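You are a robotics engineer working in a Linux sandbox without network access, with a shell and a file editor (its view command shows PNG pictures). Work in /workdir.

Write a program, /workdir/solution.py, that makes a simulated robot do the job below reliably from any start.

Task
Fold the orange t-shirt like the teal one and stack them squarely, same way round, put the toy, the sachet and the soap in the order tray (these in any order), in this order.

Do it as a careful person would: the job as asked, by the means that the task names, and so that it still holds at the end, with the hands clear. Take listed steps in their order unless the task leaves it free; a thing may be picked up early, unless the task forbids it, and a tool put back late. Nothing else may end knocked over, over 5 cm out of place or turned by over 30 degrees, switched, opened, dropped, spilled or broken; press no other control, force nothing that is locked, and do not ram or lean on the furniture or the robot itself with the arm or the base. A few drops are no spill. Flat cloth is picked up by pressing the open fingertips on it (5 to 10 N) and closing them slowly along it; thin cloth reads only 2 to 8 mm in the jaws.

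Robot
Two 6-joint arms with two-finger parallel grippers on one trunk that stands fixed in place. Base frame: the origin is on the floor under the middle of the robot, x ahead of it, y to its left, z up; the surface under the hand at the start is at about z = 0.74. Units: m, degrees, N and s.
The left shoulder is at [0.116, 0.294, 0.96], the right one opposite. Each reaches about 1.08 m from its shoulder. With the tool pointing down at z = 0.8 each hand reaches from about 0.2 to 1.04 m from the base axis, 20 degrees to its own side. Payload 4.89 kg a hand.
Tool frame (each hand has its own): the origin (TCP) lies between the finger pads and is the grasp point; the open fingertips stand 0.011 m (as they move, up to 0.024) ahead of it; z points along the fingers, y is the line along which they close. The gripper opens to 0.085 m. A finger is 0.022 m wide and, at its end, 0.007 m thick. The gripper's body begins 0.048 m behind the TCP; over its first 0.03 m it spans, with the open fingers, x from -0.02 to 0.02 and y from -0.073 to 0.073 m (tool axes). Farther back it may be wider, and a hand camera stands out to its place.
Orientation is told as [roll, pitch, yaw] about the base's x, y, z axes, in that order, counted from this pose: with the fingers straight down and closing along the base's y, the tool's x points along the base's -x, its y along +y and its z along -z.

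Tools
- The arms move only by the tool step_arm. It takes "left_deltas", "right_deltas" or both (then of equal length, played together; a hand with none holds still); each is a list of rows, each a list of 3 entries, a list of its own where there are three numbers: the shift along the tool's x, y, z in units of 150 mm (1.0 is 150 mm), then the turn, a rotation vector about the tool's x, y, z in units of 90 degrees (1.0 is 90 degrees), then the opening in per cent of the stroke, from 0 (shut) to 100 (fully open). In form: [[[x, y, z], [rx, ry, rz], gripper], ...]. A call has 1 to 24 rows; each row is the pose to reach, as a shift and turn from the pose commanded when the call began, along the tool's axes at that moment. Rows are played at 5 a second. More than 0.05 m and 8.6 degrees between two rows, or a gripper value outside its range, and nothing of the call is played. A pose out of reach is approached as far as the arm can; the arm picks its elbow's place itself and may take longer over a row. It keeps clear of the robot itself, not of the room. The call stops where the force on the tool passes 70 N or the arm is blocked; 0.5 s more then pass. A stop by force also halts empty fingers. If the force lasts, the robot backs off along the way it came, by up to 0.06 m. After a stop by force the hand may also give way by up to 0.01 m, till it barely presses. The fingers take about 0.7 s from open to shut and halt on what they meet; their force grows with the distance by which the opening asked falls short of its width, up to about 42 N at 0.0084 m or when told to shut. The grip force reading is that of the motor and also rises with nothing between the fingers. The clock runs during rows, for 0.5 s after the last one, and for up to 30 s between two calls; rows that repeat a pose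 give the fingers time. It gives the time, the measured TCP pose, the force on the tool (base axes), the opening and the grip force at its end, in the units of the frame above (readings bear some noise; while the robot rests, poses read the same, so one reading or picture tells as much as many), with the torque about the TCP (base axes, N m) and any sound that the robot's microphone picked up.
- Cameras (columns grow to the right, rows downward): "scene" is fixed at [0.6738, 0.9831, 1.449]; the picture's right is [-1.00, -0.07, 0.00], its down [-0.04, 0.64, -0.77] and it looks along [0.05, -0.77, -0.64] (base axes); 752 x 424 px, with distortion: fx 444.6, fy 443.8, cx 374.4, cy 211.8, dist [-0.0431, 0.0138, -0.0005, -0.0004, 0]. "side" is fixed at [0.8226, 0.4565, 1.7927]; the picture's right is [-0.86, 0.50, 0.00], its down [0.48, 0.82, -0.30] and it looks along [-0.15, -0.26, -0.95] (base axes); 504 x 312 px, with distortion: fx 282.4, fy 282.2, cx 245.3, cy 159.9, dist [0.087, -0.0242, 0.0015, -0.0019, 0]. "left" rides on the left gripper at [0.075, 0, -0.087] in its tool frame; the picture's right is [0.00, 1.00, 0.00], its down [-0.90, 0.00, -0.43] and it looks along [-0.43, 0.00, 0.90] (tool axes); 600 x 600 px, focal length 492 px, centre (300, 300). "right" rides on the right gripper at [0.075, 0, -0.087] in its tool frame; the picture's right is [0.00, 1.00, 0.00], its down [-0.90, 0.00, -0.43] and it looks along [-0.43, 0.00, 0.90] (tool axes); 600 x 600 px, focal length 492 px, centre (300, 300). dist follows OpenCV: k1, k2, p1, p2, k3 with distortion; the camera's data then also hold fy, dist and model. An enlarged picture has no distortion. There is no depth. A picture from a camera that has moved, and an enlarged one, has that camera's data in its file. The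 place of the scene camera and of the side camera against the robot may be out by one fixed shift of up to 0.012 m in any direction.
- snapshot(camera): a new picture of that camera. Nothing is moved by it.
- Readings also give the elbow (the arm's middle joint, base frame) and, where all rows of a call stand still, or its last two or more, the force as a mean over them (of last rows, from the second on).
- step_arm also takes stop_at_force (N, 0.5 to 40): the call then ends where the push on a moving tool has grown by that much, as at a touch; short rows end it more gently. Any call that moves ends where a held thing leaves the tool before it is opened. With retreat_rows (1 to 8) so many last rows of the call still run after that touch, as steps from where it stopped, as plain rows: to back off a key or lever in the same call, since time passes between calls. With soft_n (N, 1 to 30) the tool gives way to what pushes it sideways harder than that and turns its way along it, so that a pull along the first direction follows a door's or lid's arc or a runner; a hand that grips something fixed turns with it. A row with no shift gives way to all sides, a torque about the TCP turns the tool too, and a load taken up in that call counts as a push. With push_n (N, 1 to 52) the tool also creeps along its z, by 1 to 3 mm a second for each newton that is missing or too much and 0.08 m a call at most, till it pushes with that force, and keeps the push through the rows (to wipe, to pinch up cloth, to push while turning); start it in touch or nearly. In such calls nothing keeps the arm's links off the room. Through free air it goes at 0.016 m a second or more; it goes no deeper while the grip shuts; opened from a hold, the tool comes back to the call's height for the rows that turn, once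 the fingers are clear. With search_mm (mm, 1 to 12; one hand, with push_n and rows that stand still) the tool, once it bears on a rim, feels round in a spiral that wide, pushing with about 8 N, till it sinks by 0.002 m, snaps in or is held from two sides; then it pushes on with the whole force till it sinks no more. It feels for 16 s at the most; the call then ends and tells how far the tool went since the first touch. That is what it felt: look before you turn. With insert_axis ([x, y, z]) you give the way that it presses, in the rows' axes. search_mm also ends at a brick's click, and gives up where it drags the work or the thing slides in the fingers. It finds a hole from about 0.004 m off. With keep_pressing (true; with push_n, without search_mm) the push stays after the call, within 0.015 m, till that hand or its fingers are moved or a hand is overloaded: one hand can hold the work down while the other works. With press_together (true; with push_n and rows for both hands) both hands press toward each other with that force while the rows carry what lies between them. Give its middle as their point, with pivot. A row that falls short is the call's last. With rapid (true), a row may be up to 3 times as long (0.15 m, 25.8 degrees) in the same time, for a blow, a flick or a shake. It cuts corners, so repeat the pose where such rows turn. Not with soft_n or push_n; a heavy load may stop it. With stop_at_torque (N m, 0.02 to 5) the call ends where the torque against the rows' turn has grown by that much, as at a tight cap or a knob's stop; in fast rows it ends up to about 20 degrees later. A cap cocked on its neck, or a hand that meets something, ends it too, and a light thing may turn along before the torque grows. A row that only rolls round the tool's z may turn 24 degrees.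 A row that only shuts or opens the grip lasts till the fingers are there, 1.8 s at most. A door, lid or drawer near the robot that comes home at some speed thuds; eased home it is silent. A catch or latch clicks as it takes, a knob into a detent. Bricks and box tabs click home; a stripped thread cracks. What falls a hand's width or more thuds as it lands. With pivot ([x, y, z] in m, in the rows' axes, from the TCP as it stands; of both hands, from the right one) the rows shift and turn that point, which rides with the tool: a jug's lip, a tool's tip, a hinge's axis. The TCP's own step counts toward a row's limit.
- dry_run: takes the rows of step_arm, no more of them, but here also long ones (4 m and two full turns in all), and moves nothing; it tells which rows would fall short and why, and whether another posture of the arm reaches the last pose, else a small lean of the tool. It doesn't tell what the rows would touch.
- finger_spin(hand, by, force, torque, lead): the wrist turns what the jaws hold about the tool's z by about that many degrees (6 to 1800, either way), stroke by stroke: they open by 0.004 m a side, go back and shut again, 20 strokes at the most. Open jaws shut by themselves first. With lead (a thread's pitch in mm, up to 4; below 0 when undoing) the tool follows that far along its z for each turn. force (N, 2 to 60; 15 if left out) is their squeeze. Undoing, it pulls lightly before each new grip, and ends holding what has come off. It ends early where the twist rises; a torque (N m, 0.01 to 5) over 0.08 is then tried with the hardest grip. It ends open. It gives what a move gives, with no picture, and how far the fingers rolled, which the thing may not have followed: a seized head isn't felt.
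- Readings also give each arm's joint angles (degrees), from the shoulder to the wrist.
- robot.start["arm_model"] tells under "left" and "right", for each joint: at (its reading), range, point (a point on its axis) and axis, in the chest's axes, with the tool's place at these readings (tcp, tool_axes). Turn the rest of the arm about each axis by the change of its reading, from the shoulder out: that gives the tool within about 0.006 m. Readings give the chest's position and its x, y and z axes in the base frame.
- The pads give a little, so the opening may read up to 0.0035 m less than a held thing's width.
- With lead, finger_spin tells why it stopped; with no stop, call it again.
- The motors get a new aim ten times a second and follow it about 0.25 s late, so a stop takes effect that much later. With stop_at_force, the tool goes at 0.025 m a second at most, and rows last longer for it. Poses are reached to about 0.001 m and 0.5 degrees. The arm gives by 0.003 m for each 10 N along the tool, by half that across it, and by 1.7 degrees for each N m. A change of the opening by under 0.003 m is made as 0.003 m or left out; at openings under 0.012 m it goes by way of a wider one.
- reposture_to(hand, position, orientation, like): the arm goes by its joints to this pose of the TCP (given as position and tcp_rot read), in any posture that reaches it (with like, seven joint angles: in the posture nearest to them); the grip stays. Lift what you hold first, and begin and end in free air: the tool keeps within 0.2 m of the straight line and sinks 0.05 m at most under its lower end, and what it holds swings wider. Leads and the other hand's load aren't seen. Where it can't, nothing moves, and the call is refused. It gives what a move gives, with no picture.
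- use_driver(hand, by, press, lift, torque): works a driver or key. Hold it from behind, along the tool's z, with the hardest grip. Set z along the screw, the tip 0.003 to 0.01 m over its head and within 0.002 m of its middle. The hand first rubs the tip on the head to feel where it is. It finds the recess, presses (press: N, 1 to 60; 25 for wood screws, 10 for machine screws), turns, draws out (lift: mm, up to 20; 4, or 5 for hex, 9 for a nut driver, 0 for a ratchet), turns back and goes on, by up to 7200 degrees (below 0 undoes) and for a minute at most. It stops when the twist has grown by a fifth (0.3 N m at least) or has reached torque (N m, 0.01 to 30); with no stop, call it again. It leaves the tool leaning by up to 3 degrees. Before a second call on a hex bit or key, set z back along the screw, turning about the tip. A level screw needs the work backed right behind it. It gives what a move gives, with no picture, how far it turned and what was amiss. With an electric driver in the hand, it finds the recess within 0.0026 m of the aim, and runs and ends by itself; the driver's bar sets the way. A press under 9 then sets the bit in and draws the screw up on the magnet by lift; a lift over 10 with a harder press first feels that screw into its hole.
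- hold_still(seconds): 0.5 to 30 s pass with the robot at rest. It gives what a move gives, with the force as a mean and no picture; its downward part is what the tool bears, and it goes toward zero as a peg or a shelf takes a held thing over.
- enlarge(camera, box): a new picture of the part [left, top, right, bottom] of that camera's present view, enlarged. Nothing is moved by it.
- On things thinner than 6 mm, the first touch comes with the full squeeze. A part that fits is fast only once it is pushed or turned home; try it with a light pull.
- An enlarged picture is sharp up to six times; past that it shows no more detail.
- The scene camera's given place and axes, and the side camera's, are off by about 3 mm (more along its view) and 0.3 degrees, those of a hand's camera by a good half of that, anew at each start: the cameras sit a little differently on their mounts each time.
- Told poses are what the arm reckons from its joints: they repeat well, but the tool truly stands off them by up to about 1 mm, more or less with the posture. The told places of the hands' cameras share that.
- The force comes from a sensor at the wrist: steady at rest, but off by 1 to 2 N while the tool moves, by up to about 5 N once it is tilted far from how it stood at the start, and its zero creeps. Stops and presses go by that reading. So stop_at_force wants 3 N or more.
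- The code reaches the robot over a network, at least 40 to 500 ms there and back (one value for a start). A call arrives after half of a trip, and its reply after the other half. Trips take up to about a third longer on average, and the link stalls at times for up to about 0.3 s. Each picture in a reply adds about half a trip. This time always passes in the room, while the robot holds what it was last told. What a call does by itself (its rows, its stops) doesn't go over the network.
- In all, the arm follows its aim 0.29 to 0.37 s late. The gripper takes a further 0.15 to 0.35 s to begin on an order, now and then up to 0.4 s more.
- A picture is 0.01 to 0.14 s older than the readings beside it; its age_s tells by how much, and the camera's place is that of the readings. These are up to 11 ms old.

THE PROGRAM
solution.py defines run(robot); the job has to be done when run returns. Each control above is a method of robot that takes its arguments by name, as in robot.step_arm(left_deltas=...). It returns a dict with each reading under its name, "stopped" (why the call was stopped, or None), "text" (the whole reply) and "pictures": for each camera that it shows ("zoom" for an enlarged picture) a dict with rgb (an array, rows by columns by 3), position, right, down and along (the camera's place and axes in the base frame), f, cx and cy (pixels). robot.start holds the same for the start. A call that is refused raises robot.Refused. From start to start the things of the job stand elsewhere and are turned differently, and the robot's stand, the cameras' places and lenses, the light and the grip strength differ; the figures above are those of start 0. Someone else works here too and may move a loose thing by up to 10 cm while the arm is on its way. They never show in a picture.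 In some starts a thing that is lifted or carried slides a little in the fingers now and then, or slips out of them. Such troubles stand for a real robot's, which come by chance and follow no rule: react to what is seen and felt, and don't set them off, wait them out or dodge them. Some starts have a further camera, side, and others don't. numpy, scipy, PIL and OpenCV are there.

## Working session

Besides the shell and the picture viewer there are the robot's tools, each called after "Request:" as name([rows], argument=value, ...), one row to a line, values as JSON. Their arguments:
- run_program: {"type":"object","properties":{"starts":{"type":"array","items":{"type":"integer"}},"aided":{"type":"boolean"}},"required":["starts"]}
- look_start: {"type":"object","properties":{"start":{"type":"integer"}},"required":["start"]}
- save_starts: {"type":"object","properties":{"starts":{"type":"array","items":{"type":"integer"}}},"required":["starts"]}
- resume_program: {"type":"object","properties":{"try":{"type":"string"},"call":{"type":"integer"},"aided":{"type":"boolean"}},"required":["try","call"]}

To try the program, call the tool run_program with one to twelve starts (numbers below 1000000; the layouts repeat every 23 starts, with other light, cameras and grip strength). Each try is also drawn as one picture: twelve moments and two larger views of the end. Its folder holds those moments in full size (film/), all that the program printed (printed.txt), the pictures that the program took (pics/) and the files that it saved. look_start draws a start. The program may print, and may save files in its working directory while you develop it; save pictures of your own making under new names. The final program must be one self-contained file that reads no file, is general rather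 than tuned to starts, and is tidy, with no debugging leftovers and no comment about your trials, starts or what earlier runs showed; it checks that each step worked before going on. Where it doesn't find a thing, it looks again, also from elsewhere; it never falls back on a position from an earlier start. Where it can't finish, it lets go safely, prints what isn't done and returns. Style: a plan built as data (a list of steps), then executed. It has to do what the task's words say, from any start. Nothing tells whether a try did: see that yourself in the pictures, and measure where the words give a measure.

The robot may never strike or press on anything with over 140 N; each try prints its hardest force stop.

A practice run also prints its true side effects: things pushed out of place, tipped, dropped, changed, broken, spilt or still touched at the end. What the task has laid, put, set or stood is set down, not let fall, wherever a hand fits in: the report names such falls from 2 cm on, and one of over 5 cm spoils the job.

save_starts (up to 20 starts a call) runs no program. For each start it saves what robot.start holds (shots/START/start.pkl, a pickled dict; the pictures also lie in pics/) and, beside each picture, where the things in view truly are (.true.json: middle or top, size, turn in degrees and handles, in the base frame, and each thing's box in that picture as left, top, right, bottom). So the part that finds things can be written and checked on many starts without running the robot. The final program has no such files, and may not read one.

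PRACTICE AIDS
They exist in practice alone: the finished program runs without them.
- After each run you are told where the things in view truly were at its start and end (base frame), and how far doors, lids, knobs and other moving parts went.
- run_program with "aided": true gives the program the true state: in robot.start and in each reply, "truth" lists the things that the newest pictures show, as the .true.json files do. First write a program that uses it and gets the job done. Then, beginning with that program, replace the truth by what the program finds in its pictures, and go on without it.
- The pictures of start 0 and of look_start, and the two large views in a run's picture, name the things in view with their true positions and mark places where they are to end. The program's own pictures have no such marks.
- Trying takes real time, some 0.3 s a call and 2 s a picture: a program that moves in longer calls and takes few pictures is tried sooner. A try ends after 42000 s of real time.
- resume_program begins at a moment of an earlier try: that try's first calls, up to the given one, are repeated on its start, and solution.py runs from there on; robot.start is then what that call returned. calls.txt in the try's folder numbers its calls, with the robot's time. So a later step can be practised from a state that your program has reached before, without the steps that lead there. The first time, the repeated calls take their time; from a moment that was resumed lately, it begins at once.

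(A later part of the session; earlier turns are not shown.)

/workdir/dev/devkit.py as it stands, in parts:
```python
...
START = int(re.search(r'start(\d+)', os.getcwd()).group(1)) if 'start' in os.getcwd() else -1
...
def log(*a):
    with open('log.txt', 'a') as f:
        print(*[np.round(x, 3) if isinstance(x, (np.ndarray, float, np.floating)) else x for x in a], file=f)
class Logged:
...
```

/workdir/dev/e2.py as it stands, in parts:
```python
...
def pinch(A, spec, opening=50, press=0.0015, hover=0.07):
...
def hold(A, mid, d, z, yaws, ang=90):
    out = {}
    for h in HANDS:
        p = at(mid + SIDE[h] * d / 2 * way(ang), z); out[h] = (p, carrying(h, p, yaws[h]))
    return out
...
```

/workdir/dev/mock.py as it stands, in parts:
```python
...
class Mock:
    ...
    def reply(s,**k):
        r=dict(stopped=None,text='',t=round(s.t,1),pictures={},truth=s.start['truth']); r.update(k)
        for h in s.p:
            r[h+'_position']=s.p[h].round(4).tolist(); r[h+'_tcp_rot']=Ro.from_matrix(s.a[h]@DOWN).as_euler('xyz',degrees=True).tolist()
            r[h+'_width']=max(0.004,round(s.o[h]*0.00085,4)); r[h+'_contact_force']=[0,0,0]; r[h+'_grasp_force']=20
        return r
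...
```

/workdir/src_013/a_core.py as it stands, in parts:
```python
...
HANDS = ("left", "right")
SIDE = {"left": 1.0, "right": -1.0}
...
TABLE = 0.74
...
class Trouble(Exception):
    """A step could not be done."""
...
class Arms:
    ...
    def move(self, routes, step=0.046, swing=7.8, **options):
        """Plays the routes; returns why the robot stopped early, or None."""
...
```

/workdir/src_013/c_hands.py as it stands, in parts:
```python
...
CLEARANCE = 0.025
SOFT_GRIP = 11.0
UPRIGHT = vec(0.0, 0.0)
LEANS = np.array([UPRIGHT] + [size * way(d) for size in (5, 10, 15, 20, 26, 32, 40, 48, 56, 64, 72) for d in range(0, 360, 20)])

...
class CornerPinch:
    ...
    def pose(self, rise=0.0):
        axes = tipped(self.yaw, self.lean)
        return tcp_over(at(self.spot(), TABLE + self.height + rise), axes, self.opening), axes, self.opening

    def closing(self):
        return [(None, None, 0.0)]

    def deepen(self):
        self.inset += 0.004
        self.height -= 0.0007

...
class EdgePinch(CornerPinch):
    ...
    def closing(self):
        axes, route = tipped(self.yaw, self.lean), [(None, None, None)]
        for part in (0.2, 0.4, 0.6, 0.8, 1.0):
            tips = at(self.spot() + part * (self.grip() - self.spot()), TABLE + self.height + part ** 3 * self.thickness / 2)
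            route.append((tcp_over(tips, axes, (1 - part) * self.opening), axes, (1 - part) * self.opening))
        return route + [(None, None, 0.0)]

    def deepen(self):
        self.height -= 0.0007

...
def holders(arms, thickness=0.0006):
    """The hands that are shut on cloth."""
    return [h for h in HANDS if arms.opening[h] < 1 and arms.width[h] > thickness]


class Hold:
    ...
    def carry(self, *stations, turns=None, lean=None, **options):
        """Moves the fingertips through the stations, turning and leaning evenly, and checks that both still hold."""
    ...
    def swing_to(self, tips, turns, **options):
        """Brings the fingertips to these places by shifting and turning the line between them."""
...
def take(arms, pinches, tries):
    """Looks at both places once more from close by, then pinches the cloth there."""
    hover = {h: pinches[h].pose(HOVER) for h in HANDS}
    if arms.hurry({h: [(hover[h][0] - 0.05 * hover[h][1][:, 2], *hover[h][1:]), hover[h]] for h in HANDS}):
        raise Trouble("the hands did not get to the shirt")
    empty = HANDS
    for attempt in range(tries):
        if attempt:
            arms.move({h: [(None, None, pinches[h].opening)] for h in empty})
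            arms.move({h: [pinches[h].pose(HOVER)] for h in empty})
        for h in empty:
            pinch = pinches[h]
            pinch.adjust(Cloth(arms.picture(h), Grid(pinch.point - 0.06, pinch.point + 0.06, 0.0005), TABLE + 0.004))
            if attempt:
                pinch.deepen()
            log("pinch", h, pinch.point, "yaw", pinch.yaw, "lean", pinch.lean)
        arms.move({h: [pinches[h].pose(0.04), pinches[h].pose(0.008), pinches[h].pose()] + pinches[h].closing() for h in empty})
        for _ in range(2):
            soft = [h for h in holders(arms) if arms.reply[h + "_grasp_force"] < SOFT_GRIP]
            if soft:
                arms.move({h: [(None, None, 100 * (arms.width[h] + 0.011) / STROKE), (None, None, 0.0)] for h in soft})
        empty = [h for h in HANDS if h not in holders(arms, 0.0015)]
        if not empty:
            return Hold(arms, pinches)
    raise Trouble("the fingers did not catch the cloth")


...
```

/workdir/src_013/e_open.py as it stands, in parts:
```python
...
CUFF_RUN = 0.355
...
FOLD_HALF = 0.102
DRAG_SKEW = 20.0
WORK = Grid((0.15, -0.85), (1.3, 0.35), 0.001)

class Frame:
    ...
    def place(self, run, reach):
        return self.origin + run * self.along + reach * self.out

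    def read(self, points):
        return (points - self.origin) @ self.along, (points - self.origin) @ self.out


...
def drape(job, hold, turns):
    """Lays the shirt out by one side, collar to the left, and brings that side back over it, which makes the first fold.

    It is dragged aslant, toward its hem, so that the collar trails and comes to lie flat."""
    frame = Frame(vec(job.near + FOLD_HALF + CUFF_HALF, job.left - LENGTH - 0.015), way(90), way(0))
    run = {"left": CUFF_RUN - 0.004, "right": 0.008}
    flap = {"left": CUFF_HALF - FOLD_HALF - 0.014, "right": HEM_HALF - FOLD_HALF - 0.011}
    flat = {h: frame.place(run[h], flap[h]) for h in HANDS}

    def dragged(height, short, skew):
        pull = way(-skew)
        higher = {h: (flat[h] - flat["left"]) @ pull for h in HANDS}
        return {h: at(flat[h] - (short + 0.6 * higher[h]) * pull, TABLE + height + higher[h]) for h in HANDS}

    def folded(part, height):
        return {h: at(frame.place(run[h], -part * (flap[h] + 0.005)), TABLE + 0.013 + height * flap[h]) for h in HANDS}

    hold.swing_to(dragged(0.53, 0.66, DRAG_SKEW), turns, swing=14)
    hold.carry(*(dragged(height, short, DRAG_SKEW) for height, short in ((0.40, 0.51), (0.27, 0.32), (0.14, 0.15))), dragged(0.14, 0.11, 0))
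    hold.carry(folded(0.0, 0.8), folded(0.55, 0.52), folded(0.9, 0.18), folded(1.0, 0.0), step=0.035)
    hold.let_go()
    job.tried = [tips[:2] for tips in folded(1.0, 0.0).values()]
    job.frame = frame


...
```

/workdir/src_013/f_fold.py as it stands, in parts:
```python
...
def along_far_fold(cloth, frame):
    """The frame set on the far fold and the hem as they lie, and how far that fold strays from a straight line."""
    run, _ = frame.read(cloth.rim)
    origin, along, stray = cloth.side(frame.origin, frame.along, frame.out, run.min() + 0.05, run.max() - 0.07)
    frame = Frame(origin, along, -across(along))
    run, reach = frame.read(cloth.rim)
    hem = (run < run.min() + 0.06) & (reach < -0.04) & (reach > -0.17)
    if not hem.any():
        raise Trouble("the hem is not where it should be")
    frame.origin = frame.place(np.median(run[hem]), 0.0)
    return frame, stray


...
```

View /workdir/dev/t.png

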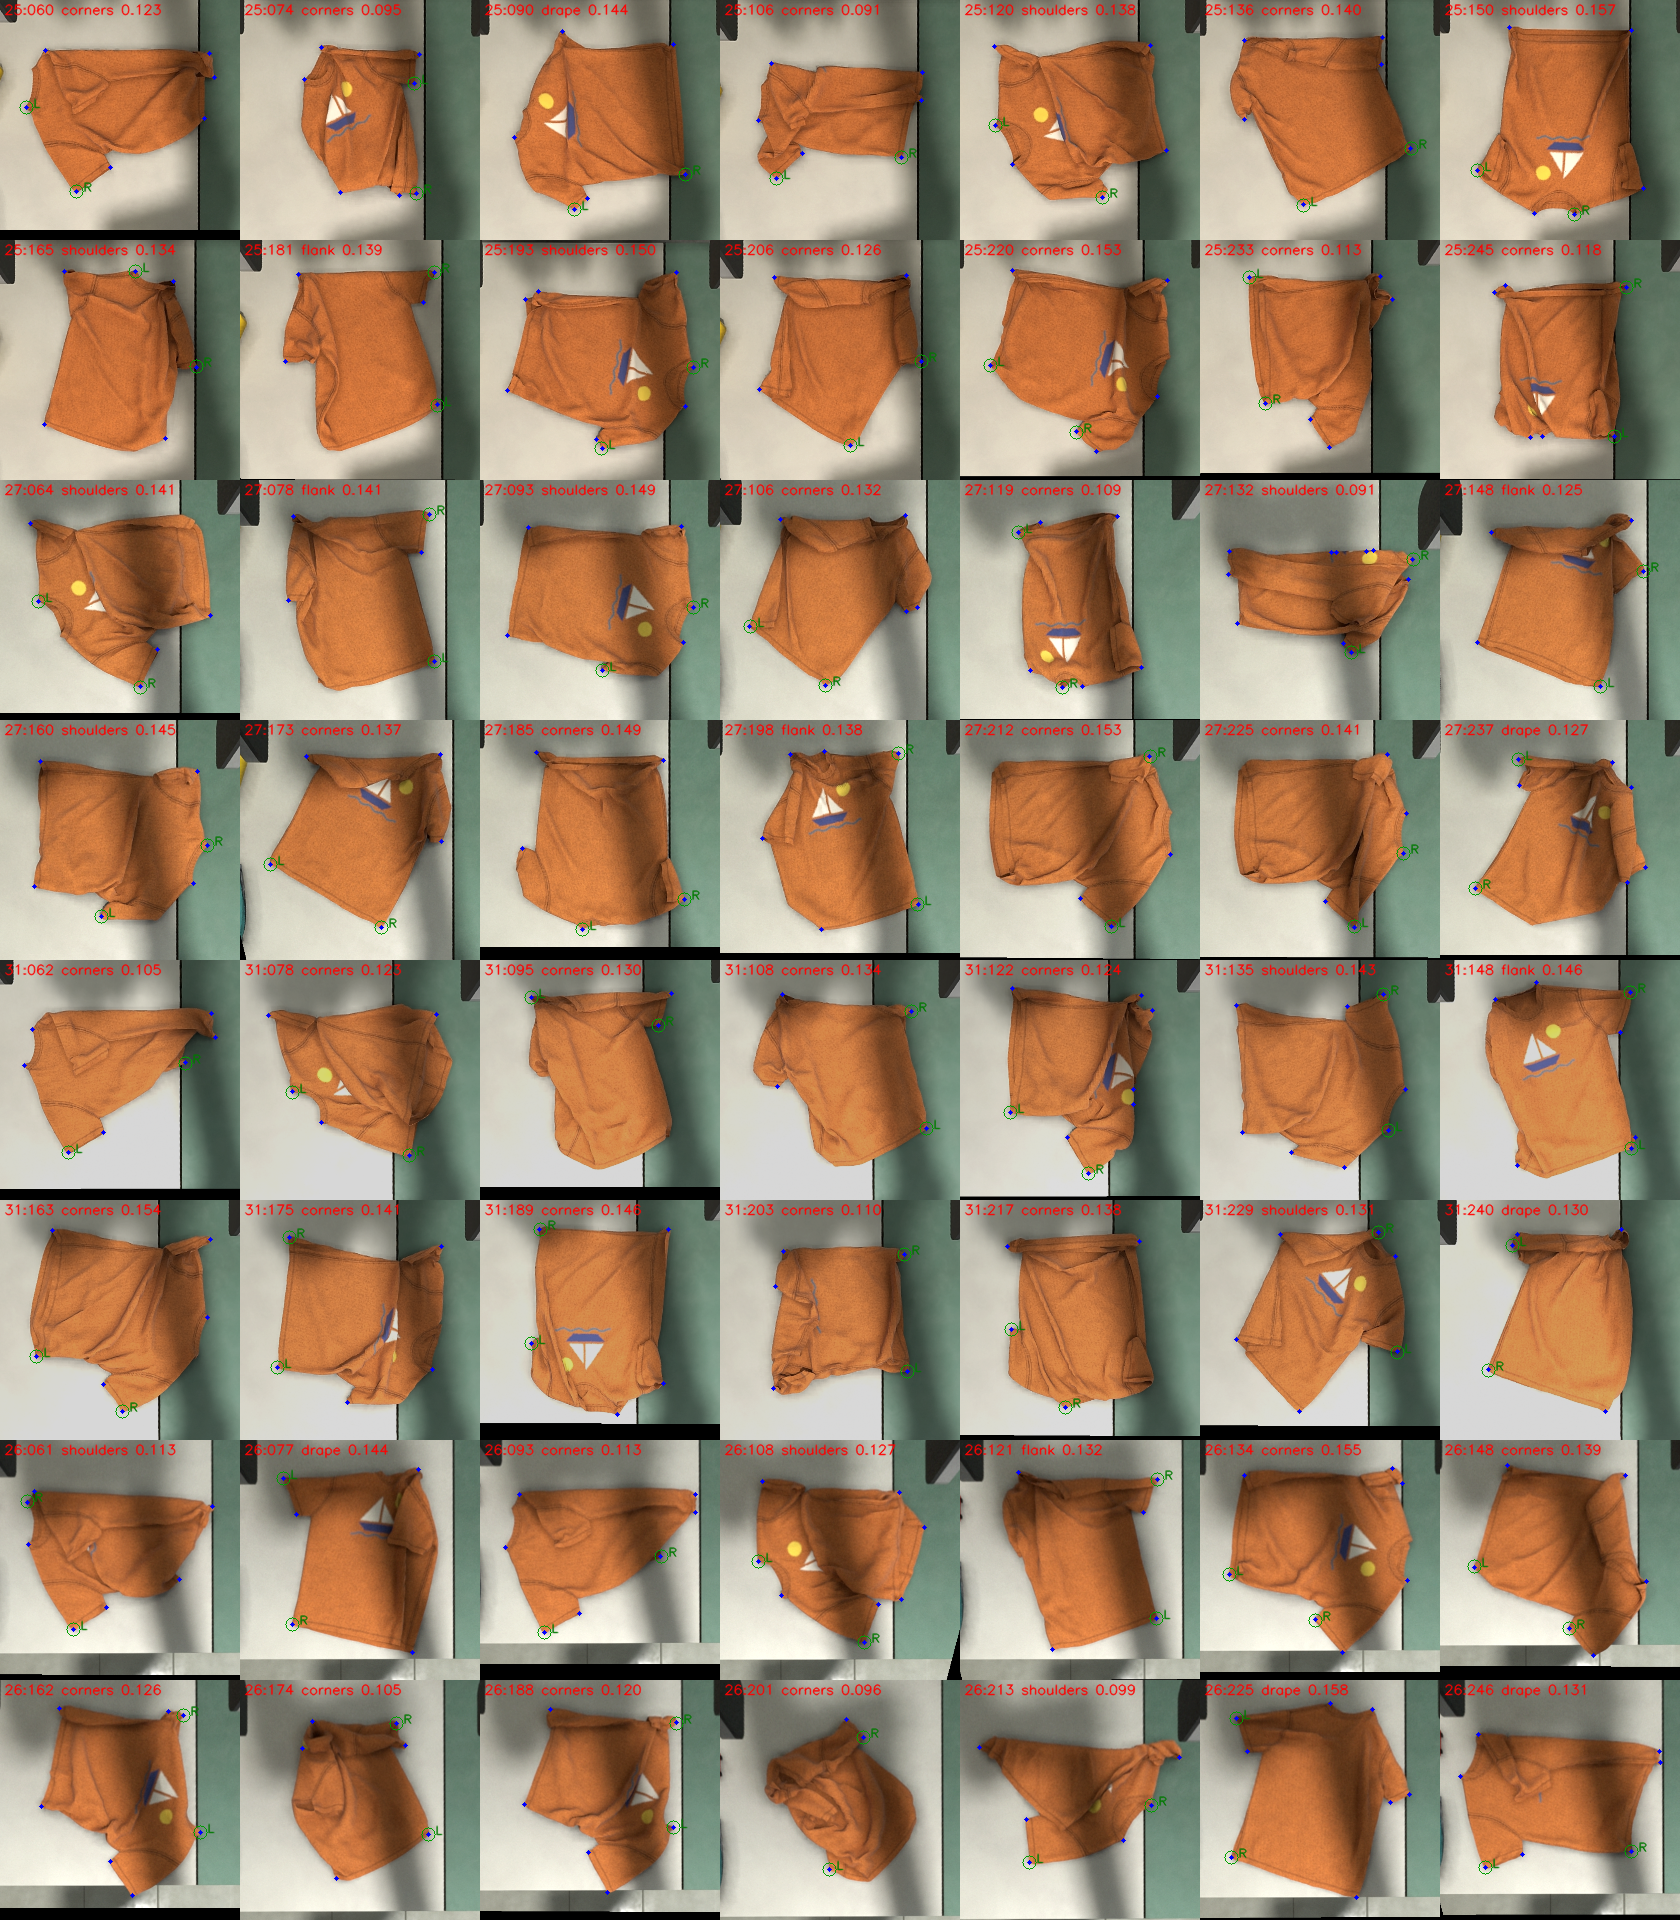

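```bash
cd /workdir; python3 - <<'EOF'
def sub(path, old, new):
    s=open(path).read(); assert s.count(old)==1,(path,old,s.count(old)); open(path,'w').write(s.replace(old,new))
# drape
sub('src/e_open.py','DRAG_SKEW = 20.0\n','DRAG_SKEW = 7.0\nTAUT = 0.02\nSHAKE = False\n')
sub('src/e_open.py','''    flat = {h: frame.place(run[h], flap[h]) for h in HANDS}
''','''    laid = {"left": flap["left"] - 0.02, "right": flap["right"] - 0.004}
    flat = {h: frame.place(run[h] + SIDE[h] * TAUT / 2, flap[h]) for h in HANDS}
''')
sub('src/e_open.py','''    run = {"left": CUFF_RUN - 0.004, "right": 0.008}''','''    run = {"left": CUFF_RUN + 0.002, "right": 0.01}''')
sub('src/e_open.py','''-part * (flap[h] + 0.005)), TABLE''','''-part * laid[h]), TABLE''')
sub('src/e_open.py','''    hold.swing_to(dragged(0.53, 0.66, DRAG_SKEW), turns, swing=14)
''','''    hold.swing_to(dragged(0.53, 0.66, DRAG_SKEW), turns, swing=14)
    if SHAKE:
        hold.carry(*[dragged(0.57, 0.57, DRAG_SKEW), dragged(0.53, 0.66, DRAG_SKEW)] * 3, step=0.11)
''')
# snag check
sub('src/c_hands.py','SOFT_GRIP = 11.0\n','SOFT_GRIP = 11.0\nSNAG = 15.0\n')
sub('src/c_hands.py','''    empty = HANDS
    for attempt''','''    empty, snagged = HANDS, ()
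    for attempt''')
sub('src/c_hands.py','''            if attempt:
                pinch.deepen()
''','''            if h in snagged:
                pinch.height += 0.0015
            elif attempt:
                pinch.deepen()
''')
sub('src/c_hands.py','''        arms.move({h: [pinches[h].pose(0.04), pinches[h].pose(0.008), pinches[h].pose()] + pinches[h].closing() for h in empty})
        for _ in range(2):
            soft = [h for h in holders(arms) if arms.reply[h + "_grasp_force"] < SOFT_GRIP]
''','''        stopped = arms.move({h: [pinches[h].pose(rise) for rise in (0.04, 0.008, 0.0)] + pinches[h].closing() for h in empty})
        snagged = [h for h in empty if stopped or np.linalg.norm(arms.force[h][:2]) > SNAG]
        for _ in range(0 if snagged else 2):
            soft = [h for h in holders(arms) if arms.reply[h + "_grasp_force"] < SOFT_GRIP]
''')
sub('src/c_hands.py','''if h not in holders(arms, 0.0015)]''','''if h in snagged or h not in holders(arms, 0.0015)]''')
# frame on the far fold
sub('src/f_fold.py','''    """The frame set on the far fold and the hem as they lie, and how far that fold strays from a straight line."""''','''    """The frame set on the far fold at the hem, as it lies, and how far that fold strays from a straight line."""''')
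sub('src/f_fold.py','''    hem = (run < run.min() + 0.06) & (reach < -0.04) & (reach > -0.17)
    if not hem.any():
        raise Trouble("the hem is not where it should be")
    frame.origin = frame.place(np.median(run[hem]), 0.0)
''','''    frame.origin = frame.place(run[reach > -0.08].min(), 0.0)
''')
EOF
cat > dev/e9.py <<'EOF'
_run = run; _drape = drape; _ready = lies_ready; _plan = build_plan; N = [0]
def drape(job, hold, turns):
    global DRAG_SKEW, TAUT, SHAKE
    k = (START * 3 + N[0] * 5) % 8; N[0] += 1
    DRAG_SKEW, TAUT, SHAKE = (4.0, 9.0)[k % 2], (0.009, 0.023)[k // 2 % 2], k // 4 == 1
    log('VARIANT', DRAG_SKEW, TAUT, SHAKE)
    _drape(job, hold, turns)
def lies_ready(job):
    _ready(job); return N[0] >= 4
def build_plan():
    p = _plan()[:2]; p[1] = p[1]._replace(tries=5); return p
def run(robot):
    try: _run(Logged(robot))
    except Exception:
        log(traceback.format_exc()); print('EXC')
EOF
dev/build.sh dev/e9.py; python3 dev/m5.py 1 2 6 | cut -c1-200; python3 dev/m5.py 1 | grep -A12 -m1 VARIANT | cut -c1-200;  python3 dev/m5.py 2 | grep -B1 -A4 "VARIANT.*True" | cut -c1-200 | head -8
```

```text
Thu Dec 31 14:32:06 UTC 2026
all done
S0; S1; HOLD corners ; S1; HOLD drape ; S1; HOLD drape ; S1; HOLD drape ; S1; HOLD drape ; 
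== 1 114
all done
S0; S1; HOLD corners ; S1; HOLD drape ; S1; HOLD drape ; S1; HOLD drape ; S1; HOLD drape ; 
== 2 117
all done
S0; S1; HOLD corners ; S1; HOLD drape ; S1; HOLD drape ; S1; HOLD drape ; S1; HOLD drape ; 
== 6 116
VARIANT 9.0 0.023 False
[25] 17r t=35.5 real=0 l [0.471,0.095,1.294] [0,0,-24] F[0,0,0] w0.004 g20 | r [0.4,-0.278,1.265] [0,0,40] F[0,0,0] w0.004 g20
[26] 19r t=40.1 real=0 l [0.997,-0.008,0.905] [19,-36,-30] F[0,0,0] w0.004 g20 | r [0.976,-0.38,0.817] [0,-5,40] F[0,0,0] w0.004 g20
[27] 9r t=42.7 real=0 l [0.847,-0.02,0.777] [0,0,-24] F[0,0,0] w0.004 g20 | r [0.919,-0.367,0.777] [0,0,40] F[0,0,0] w0.004 g20
[28] 1r t=43.7 real=0 l [0.847,-0.02,0.777] [0,0,-24] F[0,0,0] w0.0357 g20 | r [0.919,-0.367,0.777] [0,0,40] F[0,0,0] w0.0357 g20
[29] 2r t=44.9 real=0 l [0.847,-0.02,0.866] [0,0,-24] F[0,0,0] w0.0357 g20 | r [0.919,-0.367,0.866] [0,0,40] F[0,0,0] w0.0357 g20
[30] 6r t=46.9 real=0 l [0.649,0.283,1.09] [0,0,0] F[0,0,0] w0.085 g20 | r [0.62,-0.177,1.33] [0,0,0] F[0,0,0] w0.085 g20
LOOK area 0.134 print 0.0
READY stray 0.0 collar [ 0.466 -0.044  0.466 -0.159] cuff [ 0.36  -0.365] hem [ 0.002 -0.275] moved [-0.     0.001] turn 0.0
STEP 1 lay the orange shirt on its front and fold its far side in
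[32] 1r t=48.2 real=0 l [0.649,0.283,1.09] [0,0,0] F[0,0,0] w0.085 g20 | r [0.62,-0.177,1.33] [0,0,0] F[0,0,0] w0.085 g20
LOOK area 0.133 print 0.0
tips [([0.657, -0.109], 99, 0.9), ([0.701, -0.375], 90, 1.0), ([0.974, -0.376], 91, 1.0), ([0.975, 0.069], 115, 0.51), ([0.931, 0.089], 121, 0.36), ([0.816, 0.089], 126, 0.23), ([0.611, -0.017], 95, 1
[26] 4r t=32.4 real=0 l [0.566,-0.076,0.765] [0,0,-16] F[0,0,0] w0.004 g20 | r [0.652,-0.42,0.765] [0,0,46] F[0,0,0] w0.004 g20
VARIANT 4.0 0.023 True
[27] 17r t=36.6 real=0 l [0.336,0.054,1.294] [0,0,-22] F[0,0,0] w0.004 g20 | r [0.286,-0.317,1.233] [0,5,40] F[0,0,0] w0.004 g20
[28] 6r t=38.6 real=0 l [0.336,0.054,1.294] [0,0,-22] F[0,0,0] w0.004 g20 | r [0.286,-0.317,1.233] [0,5,40] F[0,0,0] w0.004 g20
[29] 18r t=43.0 real=0 l [0.88,0.008,0.906] [4,-9,-22] F[0,0,0] w0.004 g20 | r [0.849,-0.362,0.816] [0,0,40] F[0,0,0] w0.004 g20
[30] 8r t=45.4 real=0 l [0.718,-0.003,0.777] [0,0,-22] F[0,0,0] w0.004 g20 | r [0.79,-0.35,0.777] [0,0,40] F[0,0,0] w0.004 g20
--
[66] 4r t=97.6 real=0 l [0.496,-0.004,0.765] [0,0,-14] F[0,0,0] w0.004 g20 | r [0.582,-0.349,0.765] [0,0,43] F[0,0,0] w0.004 g20
```

```bash
cd /workdir && ls && ls src dev runs | head -150 && wc -l src/*.py solution.py
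```

```text
__pycache__
dev
pics
runs
shots
solution.py
src
src_009
src_010
src_012
src_013
start0
dev:
big.py
build.sh
cs.py
devkit.py
e1.py
e2.py
e3.py
e4.py
e5.py
e6.py
e7.py
e8.py
e9.py
env.py
kin.py
lib0.py
looks.py
m.png
m3.py
m3b.py
m5.py
m_left.png
m_right.png
mock.py
mont.py
mont2.py
rd.py
rd12.py
seq.py
stk.py
t.png
t1.png
t1.py
t2.py
t3.py
t4.py
t5.py
t6.py
t7.py
tile.py
tops.py
vis0.py
vt.py
zc.py

runs:
002_start0
003_start0
003_start1
004_start0
004_start1
004_start10
004_start11
004_start2
004_start3
004_start4
004_start5
004_start6
004_start7
004_start8
004_start9
005_start0
005_start1
005_start10
005_start11
005_start2
005_start3
005_start4
005_start5
005_start6
005_start7
005_start8
005_start9
007_start0
007_start1
007_start10
007_start3
007_start6
007_start9
008_start0
008_start1
008_start10
008_start11
008_start2
008_start3
008_start4
008_start5
008_start6
008_start7
008_start8
008_start9
009_start0
009_start1
009_start10
009_start11
009_start2
009_start3
009_start4
009_start5
009_start6
009_start7
009_start8
009_start9
010_start0
010_start1
010_start10
010_start11
010_start2
010_start3
010_start4
010_start5
010_start6
010_start7
010_start8
010_start9
011_start2
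012_start0
012_start1
012_start10
012_start11
012_start2
012_start3
012_start4
012_start5
012_start6
012_start7
012_start8
012_start9
013_start23
013_start24
013_start25
013_start26
013_start27
013_start28
013_start29
013_start30
013_start31
013_start32
013_start33
013_start34

src:
a_core.py
b_boxes.py
b_cloth.py
c_hands.py
d_eyes.py
e_open.py
f_fold.py
   310 src/a_core.py
    67 src/b_boxes.py
   140 src/b_cloth.py
   262 src/c_hands.py
    51 src/d_eyes.py
   252 src/e_open.py
   177 src/f_fold.py
   135 src/g_things.py
    85 src/h_plan.py
  1530 solution.py
  3009 total
```

```bash
cd /workdir && cp -r src src_014 && cat dev/e9.py && cat dev/devkit.py && cat dev/build.sh && cat src/e_open.py
```

```text
_run = run; _drape = drape; _ready = lies_ready; _plan = build_plan; N = [0]
def drape(job, hold, turns):
    global DRAG_SKEW, TAUT, SHAKE
    k = (START * 3 + N[0] * 5) % 8; N[0] += 1
    DRAG_SKEW, TAUT, SHAKE = (4.0, 9.0)[k % 2], (0.009, 0.023)[k // 2 % 2], k // 4 == 1
    log('VARIANT', DRAG_SKEW, TAUT, SHAKE)
    _drape(job, hold, turns)
def lies_ready(job):
    _ready(job); return N[0] >= 4
def build_plan():
    p = _plan()[:2]; p[1] = p[1]._replace(tries=5); return p
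def run(robot):
    try: _run(Logged(robot))
    except Exception:
        log(traceback.format_exc()); print('EXC')


# development helpers: logging wrapper round the robot
import time, os, re, pickle, traceback
START = int(re.search(r'start(\d+)', os.getcwd()).group(1)) if 'start' in os.getcwd() else -1
EDGES = {0: .42, 1: .57, 2: .22, 3: .52, 4: .37, 5: .27, 6: .47, 7: .37, 8: .37, 9: .42, 10: .47, 11: .42}
def log(*a):
    with open('log.txt', 'a') as f:
        print(*[np.round(x, 3) if isinstance(x, (np.ndarray, float, np.floating)) else x for x in a], file=f)
class Logged:
    def __init__(self, robot):
        self._r = robot; self.start = robot.start; self.Refused = robot.Refused; self.n = 0; self.t0 = time.time(); self.truth = robot.start.get('truth'); self.t = 0
    def __getattr__(self, name):
        f = getattr(self._r, name)
        def call(**k):
            t0 = time.time(); r = f(**k); self.n += 1
            self.t = r.get('t') or self.t
            if r.get('truth'): self.truth = r['truth']
            if name == 'step_arm':
                rows = len(k.get('left_deltas') or k.get('right_deltas'))
                s = ' | '.join(f"{h[0]} {np.round(r[h+'_position'],3).tolist()} {[round(x) for x in r[h+'_tcp_rot']]} F{r[h+'_contact_force']} w{r[h+'_width']} g{r[h+'_grasp_force']}" for h in ('left', 'right') if h + '_deltas' in k)
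                extra = [l for l in r['text'].split('\n') if l.strip() and not re.match(r'(t:|left_|right_|chest|left joints|right joints)', l)]
                log(f"[{self.n}] {rows}r t={r['t']} real={time.time()-t0:.0f} {s} {'STOP ' + r['stopped'][:90] if r['stopped'] else ''} {extra if extra and not r['stopped'] else ''}".replace(', ', ','))
            elif name in ('snapshot', 'enlarge'):
                log(f"[{self.n}] {name} {k.get('camera')} t={r.get('t')} real={time.time()-t0:.0f}")
                if k.get('camera') in ('scene', 'right'): self.say()
            elif name != 'dry_run':
                log(f"[{self.n}] {name} real={time.time()-t0:.0f} {r['text'][:300]}")
            return r
        return call
    def thing(self, name='orange t-shirt'):
        for t in self.truth or []:
            if t['name'] == name: return t
    def say(self):
        t = self.thing()
        if t: log('   TRUTH', t.get('own_corners'), 'neck', t.get('neck'), 'open', t.get('lies_open'), 'top', t.get('top_z'))
#!/bin/bash
# build.sh experiment.py : core + devkit + experiment
cd /workdir; cat src/[a-y]_*.py dev/devkit.py "$1" > solution.py; python3 -m py_compile solution.py && date


# ---------------------------------------------------------------- opening the shirt

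# The shirt's pattern: how far its points lie from the middle line, and how far from the hem.
LENGTH = 0.465
HEM_HALF, CUFF_HALF = 0.173, 0.264
CUFF_RUN = 0.355
FLANK_SLANT = 14.3
FOLD_HALF = 0.102
DRAG_SKEW = 7.0
TAUT = 0.02
SHAKE = False
WORK = Grid((0.15, -0.85), (1.3, 0.35), 0.001)


class Frame:
    """Axes on the table: the run goes along the shirt toward its collar, the reach across it."""

    def __init__(self, origin, along, out):
        self.origin, self.along, self.out = origin, along, out

    def place(self, run, reach):
        return self.origin + run * self.along + reach * self.out

    def read(self, points):
        return (points - self.origin) @ self.along, (points - self.origin) @ self.out


def park(job, hand):
    """A route to where a hand is out of the other's way."""
    return clear_of_table(job.arms, hand) + [(vec(job.near + 0.04, job.left - 0.12 + 0.3 * SIDE[hand], 1.09), tool(), 100)]


def find_pile(job):
    """Measures where the teal shirt lies and which way its collar points."""
    box, picture = measure(job.arms, "teal", 0.5, job.pile.origin if job.pile else None)
    heading = max((box.yaw + turn for turn in (0, 90, 180, 270)),
                  key=lambda heading: collar_marks(picture, box, heading) + 0.005 * math.cos(math.radians(heading)))
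    job.pile = Frame(box.centre, way(heading), across(way(heading)))
    log("PILE", box.centre, heading)
    return box


def find_room(job):
    """Marks out the free part of the table, to the right of the pile."""
    job.arms.hurry({"right": park(job, "right")})
    front, right = find_pile(job).corners().min(0)
    job.edge, job.near, job.left = front - 0.03, np.clip(front + 0.01, 0.48, 0.64), min(right - 0.06, 0.12)


def look_at_shirt(job, height=0.003):
    """The whole shirt as the right hand sees it from high up."""
    arms, aim = job.arms, vec(min(job.near + 0.05, 0.62), job.left - 0.28)
    others = [aim + vec(0.0, -0.3), aim + vec(-0.12, 0.15)]
    for _ in range(4):
        arms.hurry({"right": clear_of_table(arms, "right") + [(at(aim, TABLE + 0.59), tool(), 100)], "left": park(job, "left")})
        cloth = Cloth(arms.picture("right"), WORK, TABLE + height)
        if cloth.area < 0.008:
            aim = others.pop(0) if others else aim
        elif cloth.area > 0.05 and abs(cloth.middle()[1] - aim[1]) > 0.09 and -0.6 < cloth.middle()[1] < 0.0:
            aim = vec(aim[0], cloth.middle()[1])
        else:
            break
    if cloth.area < 0.008:
        raise Trouble("the orange shirt is nowhere to be seen")
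    log("LOOK area", cloth.area, "print", cloth.print_area() * 1e4)
    return cloth


def look_at_heap(job, cloth):
    """A closer look, for a shirt that lies in a heap."""
    tips = at(cloth.middle() - vec(0.02, 0.0), TABLE + 0.29)
    axes = next((axes for axes in (tipped(0.0, lean * way(outward("right", tips))) for lean in np.arange(0.0, 40.0, 2.5))
                 if reaches("right", tips, axes)), None)
    if axes is None:
        return cloth
    job.arms.hurry({"right": [(tips + 0.02 * UP, axes, 100)], "left": [(vec(0.55, 0.42, 1.08),)]})
    closer = Cloth(job.arms.picture("right"), WORK, TABLE + 0.003)
    return closer if closer.area > 0.6 * cloth.area else cloth


def look_at_pile(job):
    """What the left hand sees of the orange shirt on the pile and round it."""
    arms, centre = job.arms, job.pile.origin
    arms.hurry({"right": [(arms.position["right"] + 0.04 * UP,)] + park(job, "right"),
                "left": [(arms.position["left"] + 0.04 * UP,), (np.maximum(arms.position["left"], (0.4, 0.3, TABLE + 0.28)),)]})
    return Cloth(look_at(arms, centre, 0.5), Grid(centre - 0.25, centre + 0.25, 0.001), PILE_TOP + 0.014)


def lay_in_lane(job):
    """Lifts the cloth that the hands hold and lays it out on the free part of the table."""
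    arms, hands = job.arms, holders(job.arms)
    for free in set(HANDS) - set(hands):
        arms.hurry({free: [(arms.position[free] + 0.05 * UP, None, 100), (vec(job.near + 0.05, 0.5 * SIDE[free] - 0.1, 1.1), tool())]})
    span = np.linalg.norm((arms.position["left"] - arms.position["right"])[:2]) if len(hands) == 2 else 0.0
    yaws = {h: outward(h, arms.position[h]) + 9 * SIDE[h] - Posture(h, *arms.pose(h)).roll[0] for h in hands}
    upright = {h: UPRIGHT for h in hands}
    route = {h: [(at(arms.position[h], max(arms.position[h][2], TABLE + 0.3)),)] for h in hands}
    for x, height in ((job.near, 0.42), (min(job.near + 0.38, 0.9), 0.02)):
        tips = bar(vec(x, job.left - 0.25), height, 90, span)
        for h, chosen in holding({h: tips[h] for h in hands}, yaws, upright, upright).items():
            route[h].append(shut_at(tips[h], *chosen))
    arms.move(route, swing=14)


def fetch(job, cloth):
    """Pinches the shirt with one hand, away from its rim and from the pile's, and brings it to the free part of the table."""
    arms = job.arms
    run, reach = job.pile.read(cloth.grid.xy)
    off_rim = np.abs(np.maximum(np.abs(run) - PILE_HALF[0], np.abs(reach) - PILE_HALF[1]))
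    score = np.minimum(ndimage.distance_transform_edt(cloth.mask) * cloth.grid.cell, 0.05) + np.minimum(off_rim, 0.04) + run / 100
    spot = cloth.grid.place(np.unravel_index(np.argmax(score * cloth.mask), score.shape))
    hand = "left" if spot[1] > 0 else "right"
    axes = tipped(*holding({hand: at(spot, TABLE)}, {hand: outward(hand, spot)}, {hand: UPRIGHT}, {hand: UPRIGHT})[hand])
    low = tcp_over(at(spot, TABLE), axes, 50.0)
    arms.hurry({hand: [(low + 0.11 * UP, axes, 50.0)], OTHER[hand]: park(job, OTHER[hand])})
    arms.move({hand: [(low,)]}, stop_at_force=5)
    arms.move({hand: [(None, None, 0.0, 6), (None, None, 0.0)]})
    if not holders(arms):
        raise Trouble("the fingers did not catch the cloth")
    lay_in_lane(job)
    open_hands(arms)


def just_tried(job, *tips):
    return sum(any(np.linalg.norm(tip.point - place) < 0.06 for place in job.tried) for tip in tips)


def keeps_face(cloth, left, right):
    """Whether the same face stays up when the cloth is dragged away from the robot by these two points."""
    return (cloth.grid.xy[cloth.mask].mean(0) - right) @ across(left - right) > 0


def front_is_up(cloth):
    """The picture on the front shows unless the cloth lies doubled over it."""
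    return cloth.print_area() > 0.5e-4 or cloth.area < 0.125


def flank_holds(job, cloth, tips, hand):
    """Cuff and hem corner of one side, the cuff for the given hand; first those that lay the shirt on its front."""
    def merit(pair):
        cuff, hem = pair
        return cuff.quality + hem.quality + 2 * (keeps_face(cloth, cuff.point, hem.point) != front_is_up(cloth))

    flanks = [(a, b) for a, b in itertools.permutations(tips, 2) if cloth.area > 0.10
              and min(a.quality, b.quality) > 0.15 and just_tried(job, a, b) < 2 and cloth.is_flank(a, b)]
    for cuff, hem in sorted(flanks, key=merit, reverse=True):
        yield "drape" if hand == "left" else "flank", {hand: cuff, OTHER[hand]: hem}


def shoulder_holds(job, cloth, tips, hand):
    """A cuff, for the given hand, and the far collar point."""
    pairs = [(a, b) for a, b in itertools.permutations(tips, 2) if just_tried(job, a, b) < 2 and cloth.is_shoulders(a, b)]
    for cuff, collar in sorted(pairs, key=lambda pair: -pair[0].quality - pair[1].quality):
        yield "shoulders", {hand: cuff, OTHER[hand]: collar}


def corner_holds(job, cloth, tips):
    """Any two corners: the crisper, the farther apart and the more on one side of the cloth, the better."""
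    def merit(pair):
        a, b = pair
        return (sum(min(t.quality, 0.45) / 0.45 for t in pair) + 5 * min(np.linalg.norm(a.point - b.point), 0.3)
                - 40 * cloth.area * cloth.overhang(a.point, b.point) - (0.0, 0.1, 1.0)[just_tried(job, a, b)]
                - abs(wrap(bearing(a.point - b.point) - 90)) / 600 - (a.point[0] + b.point[0]) / 4)

    pairs = [(a, b) for a, b in itertools.permutations(tips, 2) if np.linalg.norm(a.point - b.point) > 0.14]
    for left, right in sorted(pairs, key=merit, reverse=True):
        yield "corners", {"left": left, "right": right}


def choose_hold(job, cloth):
    """The most useful pair of corners that both hands can take, and how far each hand is then to turn; or None."""
    tips = [tip for tip in cloth.tips() if tip.point[0] > job.edge]
    log("tips", [(np.round(t.point, 3).tolist(), round(t.angle), round(float(t.quality), 2)) for t in tips])
    for kind, corners in itertools.chain(flank_holds(job, cloth, tips, "left"), shoulder_holds(job, cloth, tips, "left"),
                                         shoulder_holds(job, cloth, tips, "right"), flank_holds(job, cloth, tips, "right"),
                                         corner_holds(job, cloth, tips)):
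        pinches = {h: CornerPinch(corners[h].point, corners[h].out, 0.015, 40.0) for h in HANDS}
        heading = heading_of(spots_of(pinches))
        if abs(heading - 90) > 120:
            continue
        if kind == "drape":
            slant = -FLANK_SLANT if keeps_face(cloth, corners["left"].point, corners["right"].point) else FLANK_SLANT
            turns = {h: 84 + slant - heading for h in HANDS}
        else:
            turns = {h: 90 - heading if kind == "flank" else wrap(90 * SIDE[h] - bearing(pinches[h].out)) for h in HANDS}
        if plan_pinches(pinches, turns):
            log("HOLD", kind, [p.point.round(3).tolist() for p in pinches.values()], [round(p.yaw) for p in pinches.values()], turns)
            return kind, pinches, turns
    return None


def spread(job, hold, turns, kind):
    """Lifts the shirt, draws it taut between the hands and lays it out away from the robot."""
    depth = 0.45 if kind == "shoulders" else 0.42
    y = job.left - (0.25 if kind == "shoulders" else 0.30)
    end = vec(min(job.near + depth - 0.03, 0.97), y)
    start = vec(end[0] - depth - 0.09, y)
    hold.swing_to(bar(start, depth, 90, max(np.linalg.norm(hold.grips["left"] - hold.grips["right"]) - 0.02, 0.2)), turns, swing=14)
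    hold.carry(bar(start, depth, 90, 0.6), stop_at_force=3.5)
    span = np.linalg.norm(np.subtract(*hold.tips().values())) - 0.015
    log("taut", span)
    hold.carry(bar(start + vec(0.01, 0.0), depth - 0.02, 90, span), bar((start + end) / 2, depth / 2, 90, span), bar(end, 0.011, 90, span))
    hold.let_go()
    job.tried = [tips[:2] for tips in bar(end, 0.0, 90, span).values()]


def drape(job, hold, turns):
    """Lays the shirt out by one side, collar to the left, and brings that side back over it, which makes the first fold.

    It is dragged aslant, toward its hem, so that the collar trails and comes to lie flat."""
    frame = Frame(vec(job.near + FOLD_HALF + CUFF_HALF, job.left - LENGTH - 0.015), way(90), way(0))
    run = {"left": CUFF_RUN + 0.002, "right": 0.01}
    flap = {"left": CUFF_HALF - FOLD_HALF - 0.014, "right": HEM_HALF - FOLD_HALF - 0.011}
    laid = {"left": flap["left"] - 0.02, "right": flap["right"] - 0.004}
    flat = {h: frame.place(run[h] + SIDE[h] * TAUT / 2, flap[h]) for h in HANDS}

    def dragged(height, short, skew):
        pull = way(-skew)
        higher = {h: (flat[h] - flat["left"]) @ pull for h in HANDS}
        return {h: at(flat[h] - (short + 0.6 * higher[h]) * pull, TABLE + height + higher[h]) for h in HANDS}

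    def folded(part, height):
        return {h: at(frame.place(run[h], -part * laid[h]), TABLE + 0.013 + height * flap[h]) for h in HANDS}

    hold.swing_to(dragged(0.53, 0.66, DRAG_SKEW), turns, swing=14)
    if SHAKE:
        hold.carry(*[dragged(0.57, 0.57, DRAG_SKEW), dragged(0.53, 0.66, DRAG_SKEW)] * 3, step=0.11)
    hold.carry(*(dragged(height, short, DRAG_SKEW) for height, short in ((0.40, 0.51), (0.27, 0.32), (0.14, 0.15))), dragged(0.14, 0.11, 0))
    hold.carry(folded(0.0, 0.8), folded(0.55, 0.52), folded(0.9, 0.18), folded(1.0, 0.0), step=0.035)
    hold.let_go()
    job.tried = [tips[:2] for tips in folded(1.0, 0.0).values()]
    job.frame = frame


def lay_out(job):
    """Takes the shirt by the best two corners that show and lays it out; by cuff and hem, that makes the first fold too."""
    job.frame = None
    if job.near_pile:
        cloth = look_at_pile(job)
        job.near_pile = np.sum(cloth.mask & (cloth.grid.xy[..., 1] > job.left + 0.04)) * cloth.grid.cell ** 2 > 0.003
        if job.near_pile:
            return fetch(job, cloth)
    cloth = look_at_shirt(job)
    chosen = choose_hold(job, look_at_heap(job, cloth) if cloth.area < 0.055 else cloth)
    if chosen is None:
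        return fetch(job, cloth)
    kind, pinches, turns = chosen
    job.tried = [pinch.point for pinch in pinches.values()]
    hold = take(job.arms, pinches, 2)
    return drape(job, hold, turns) if kind == "drape" else spread(job, hold, turns, kind)
```

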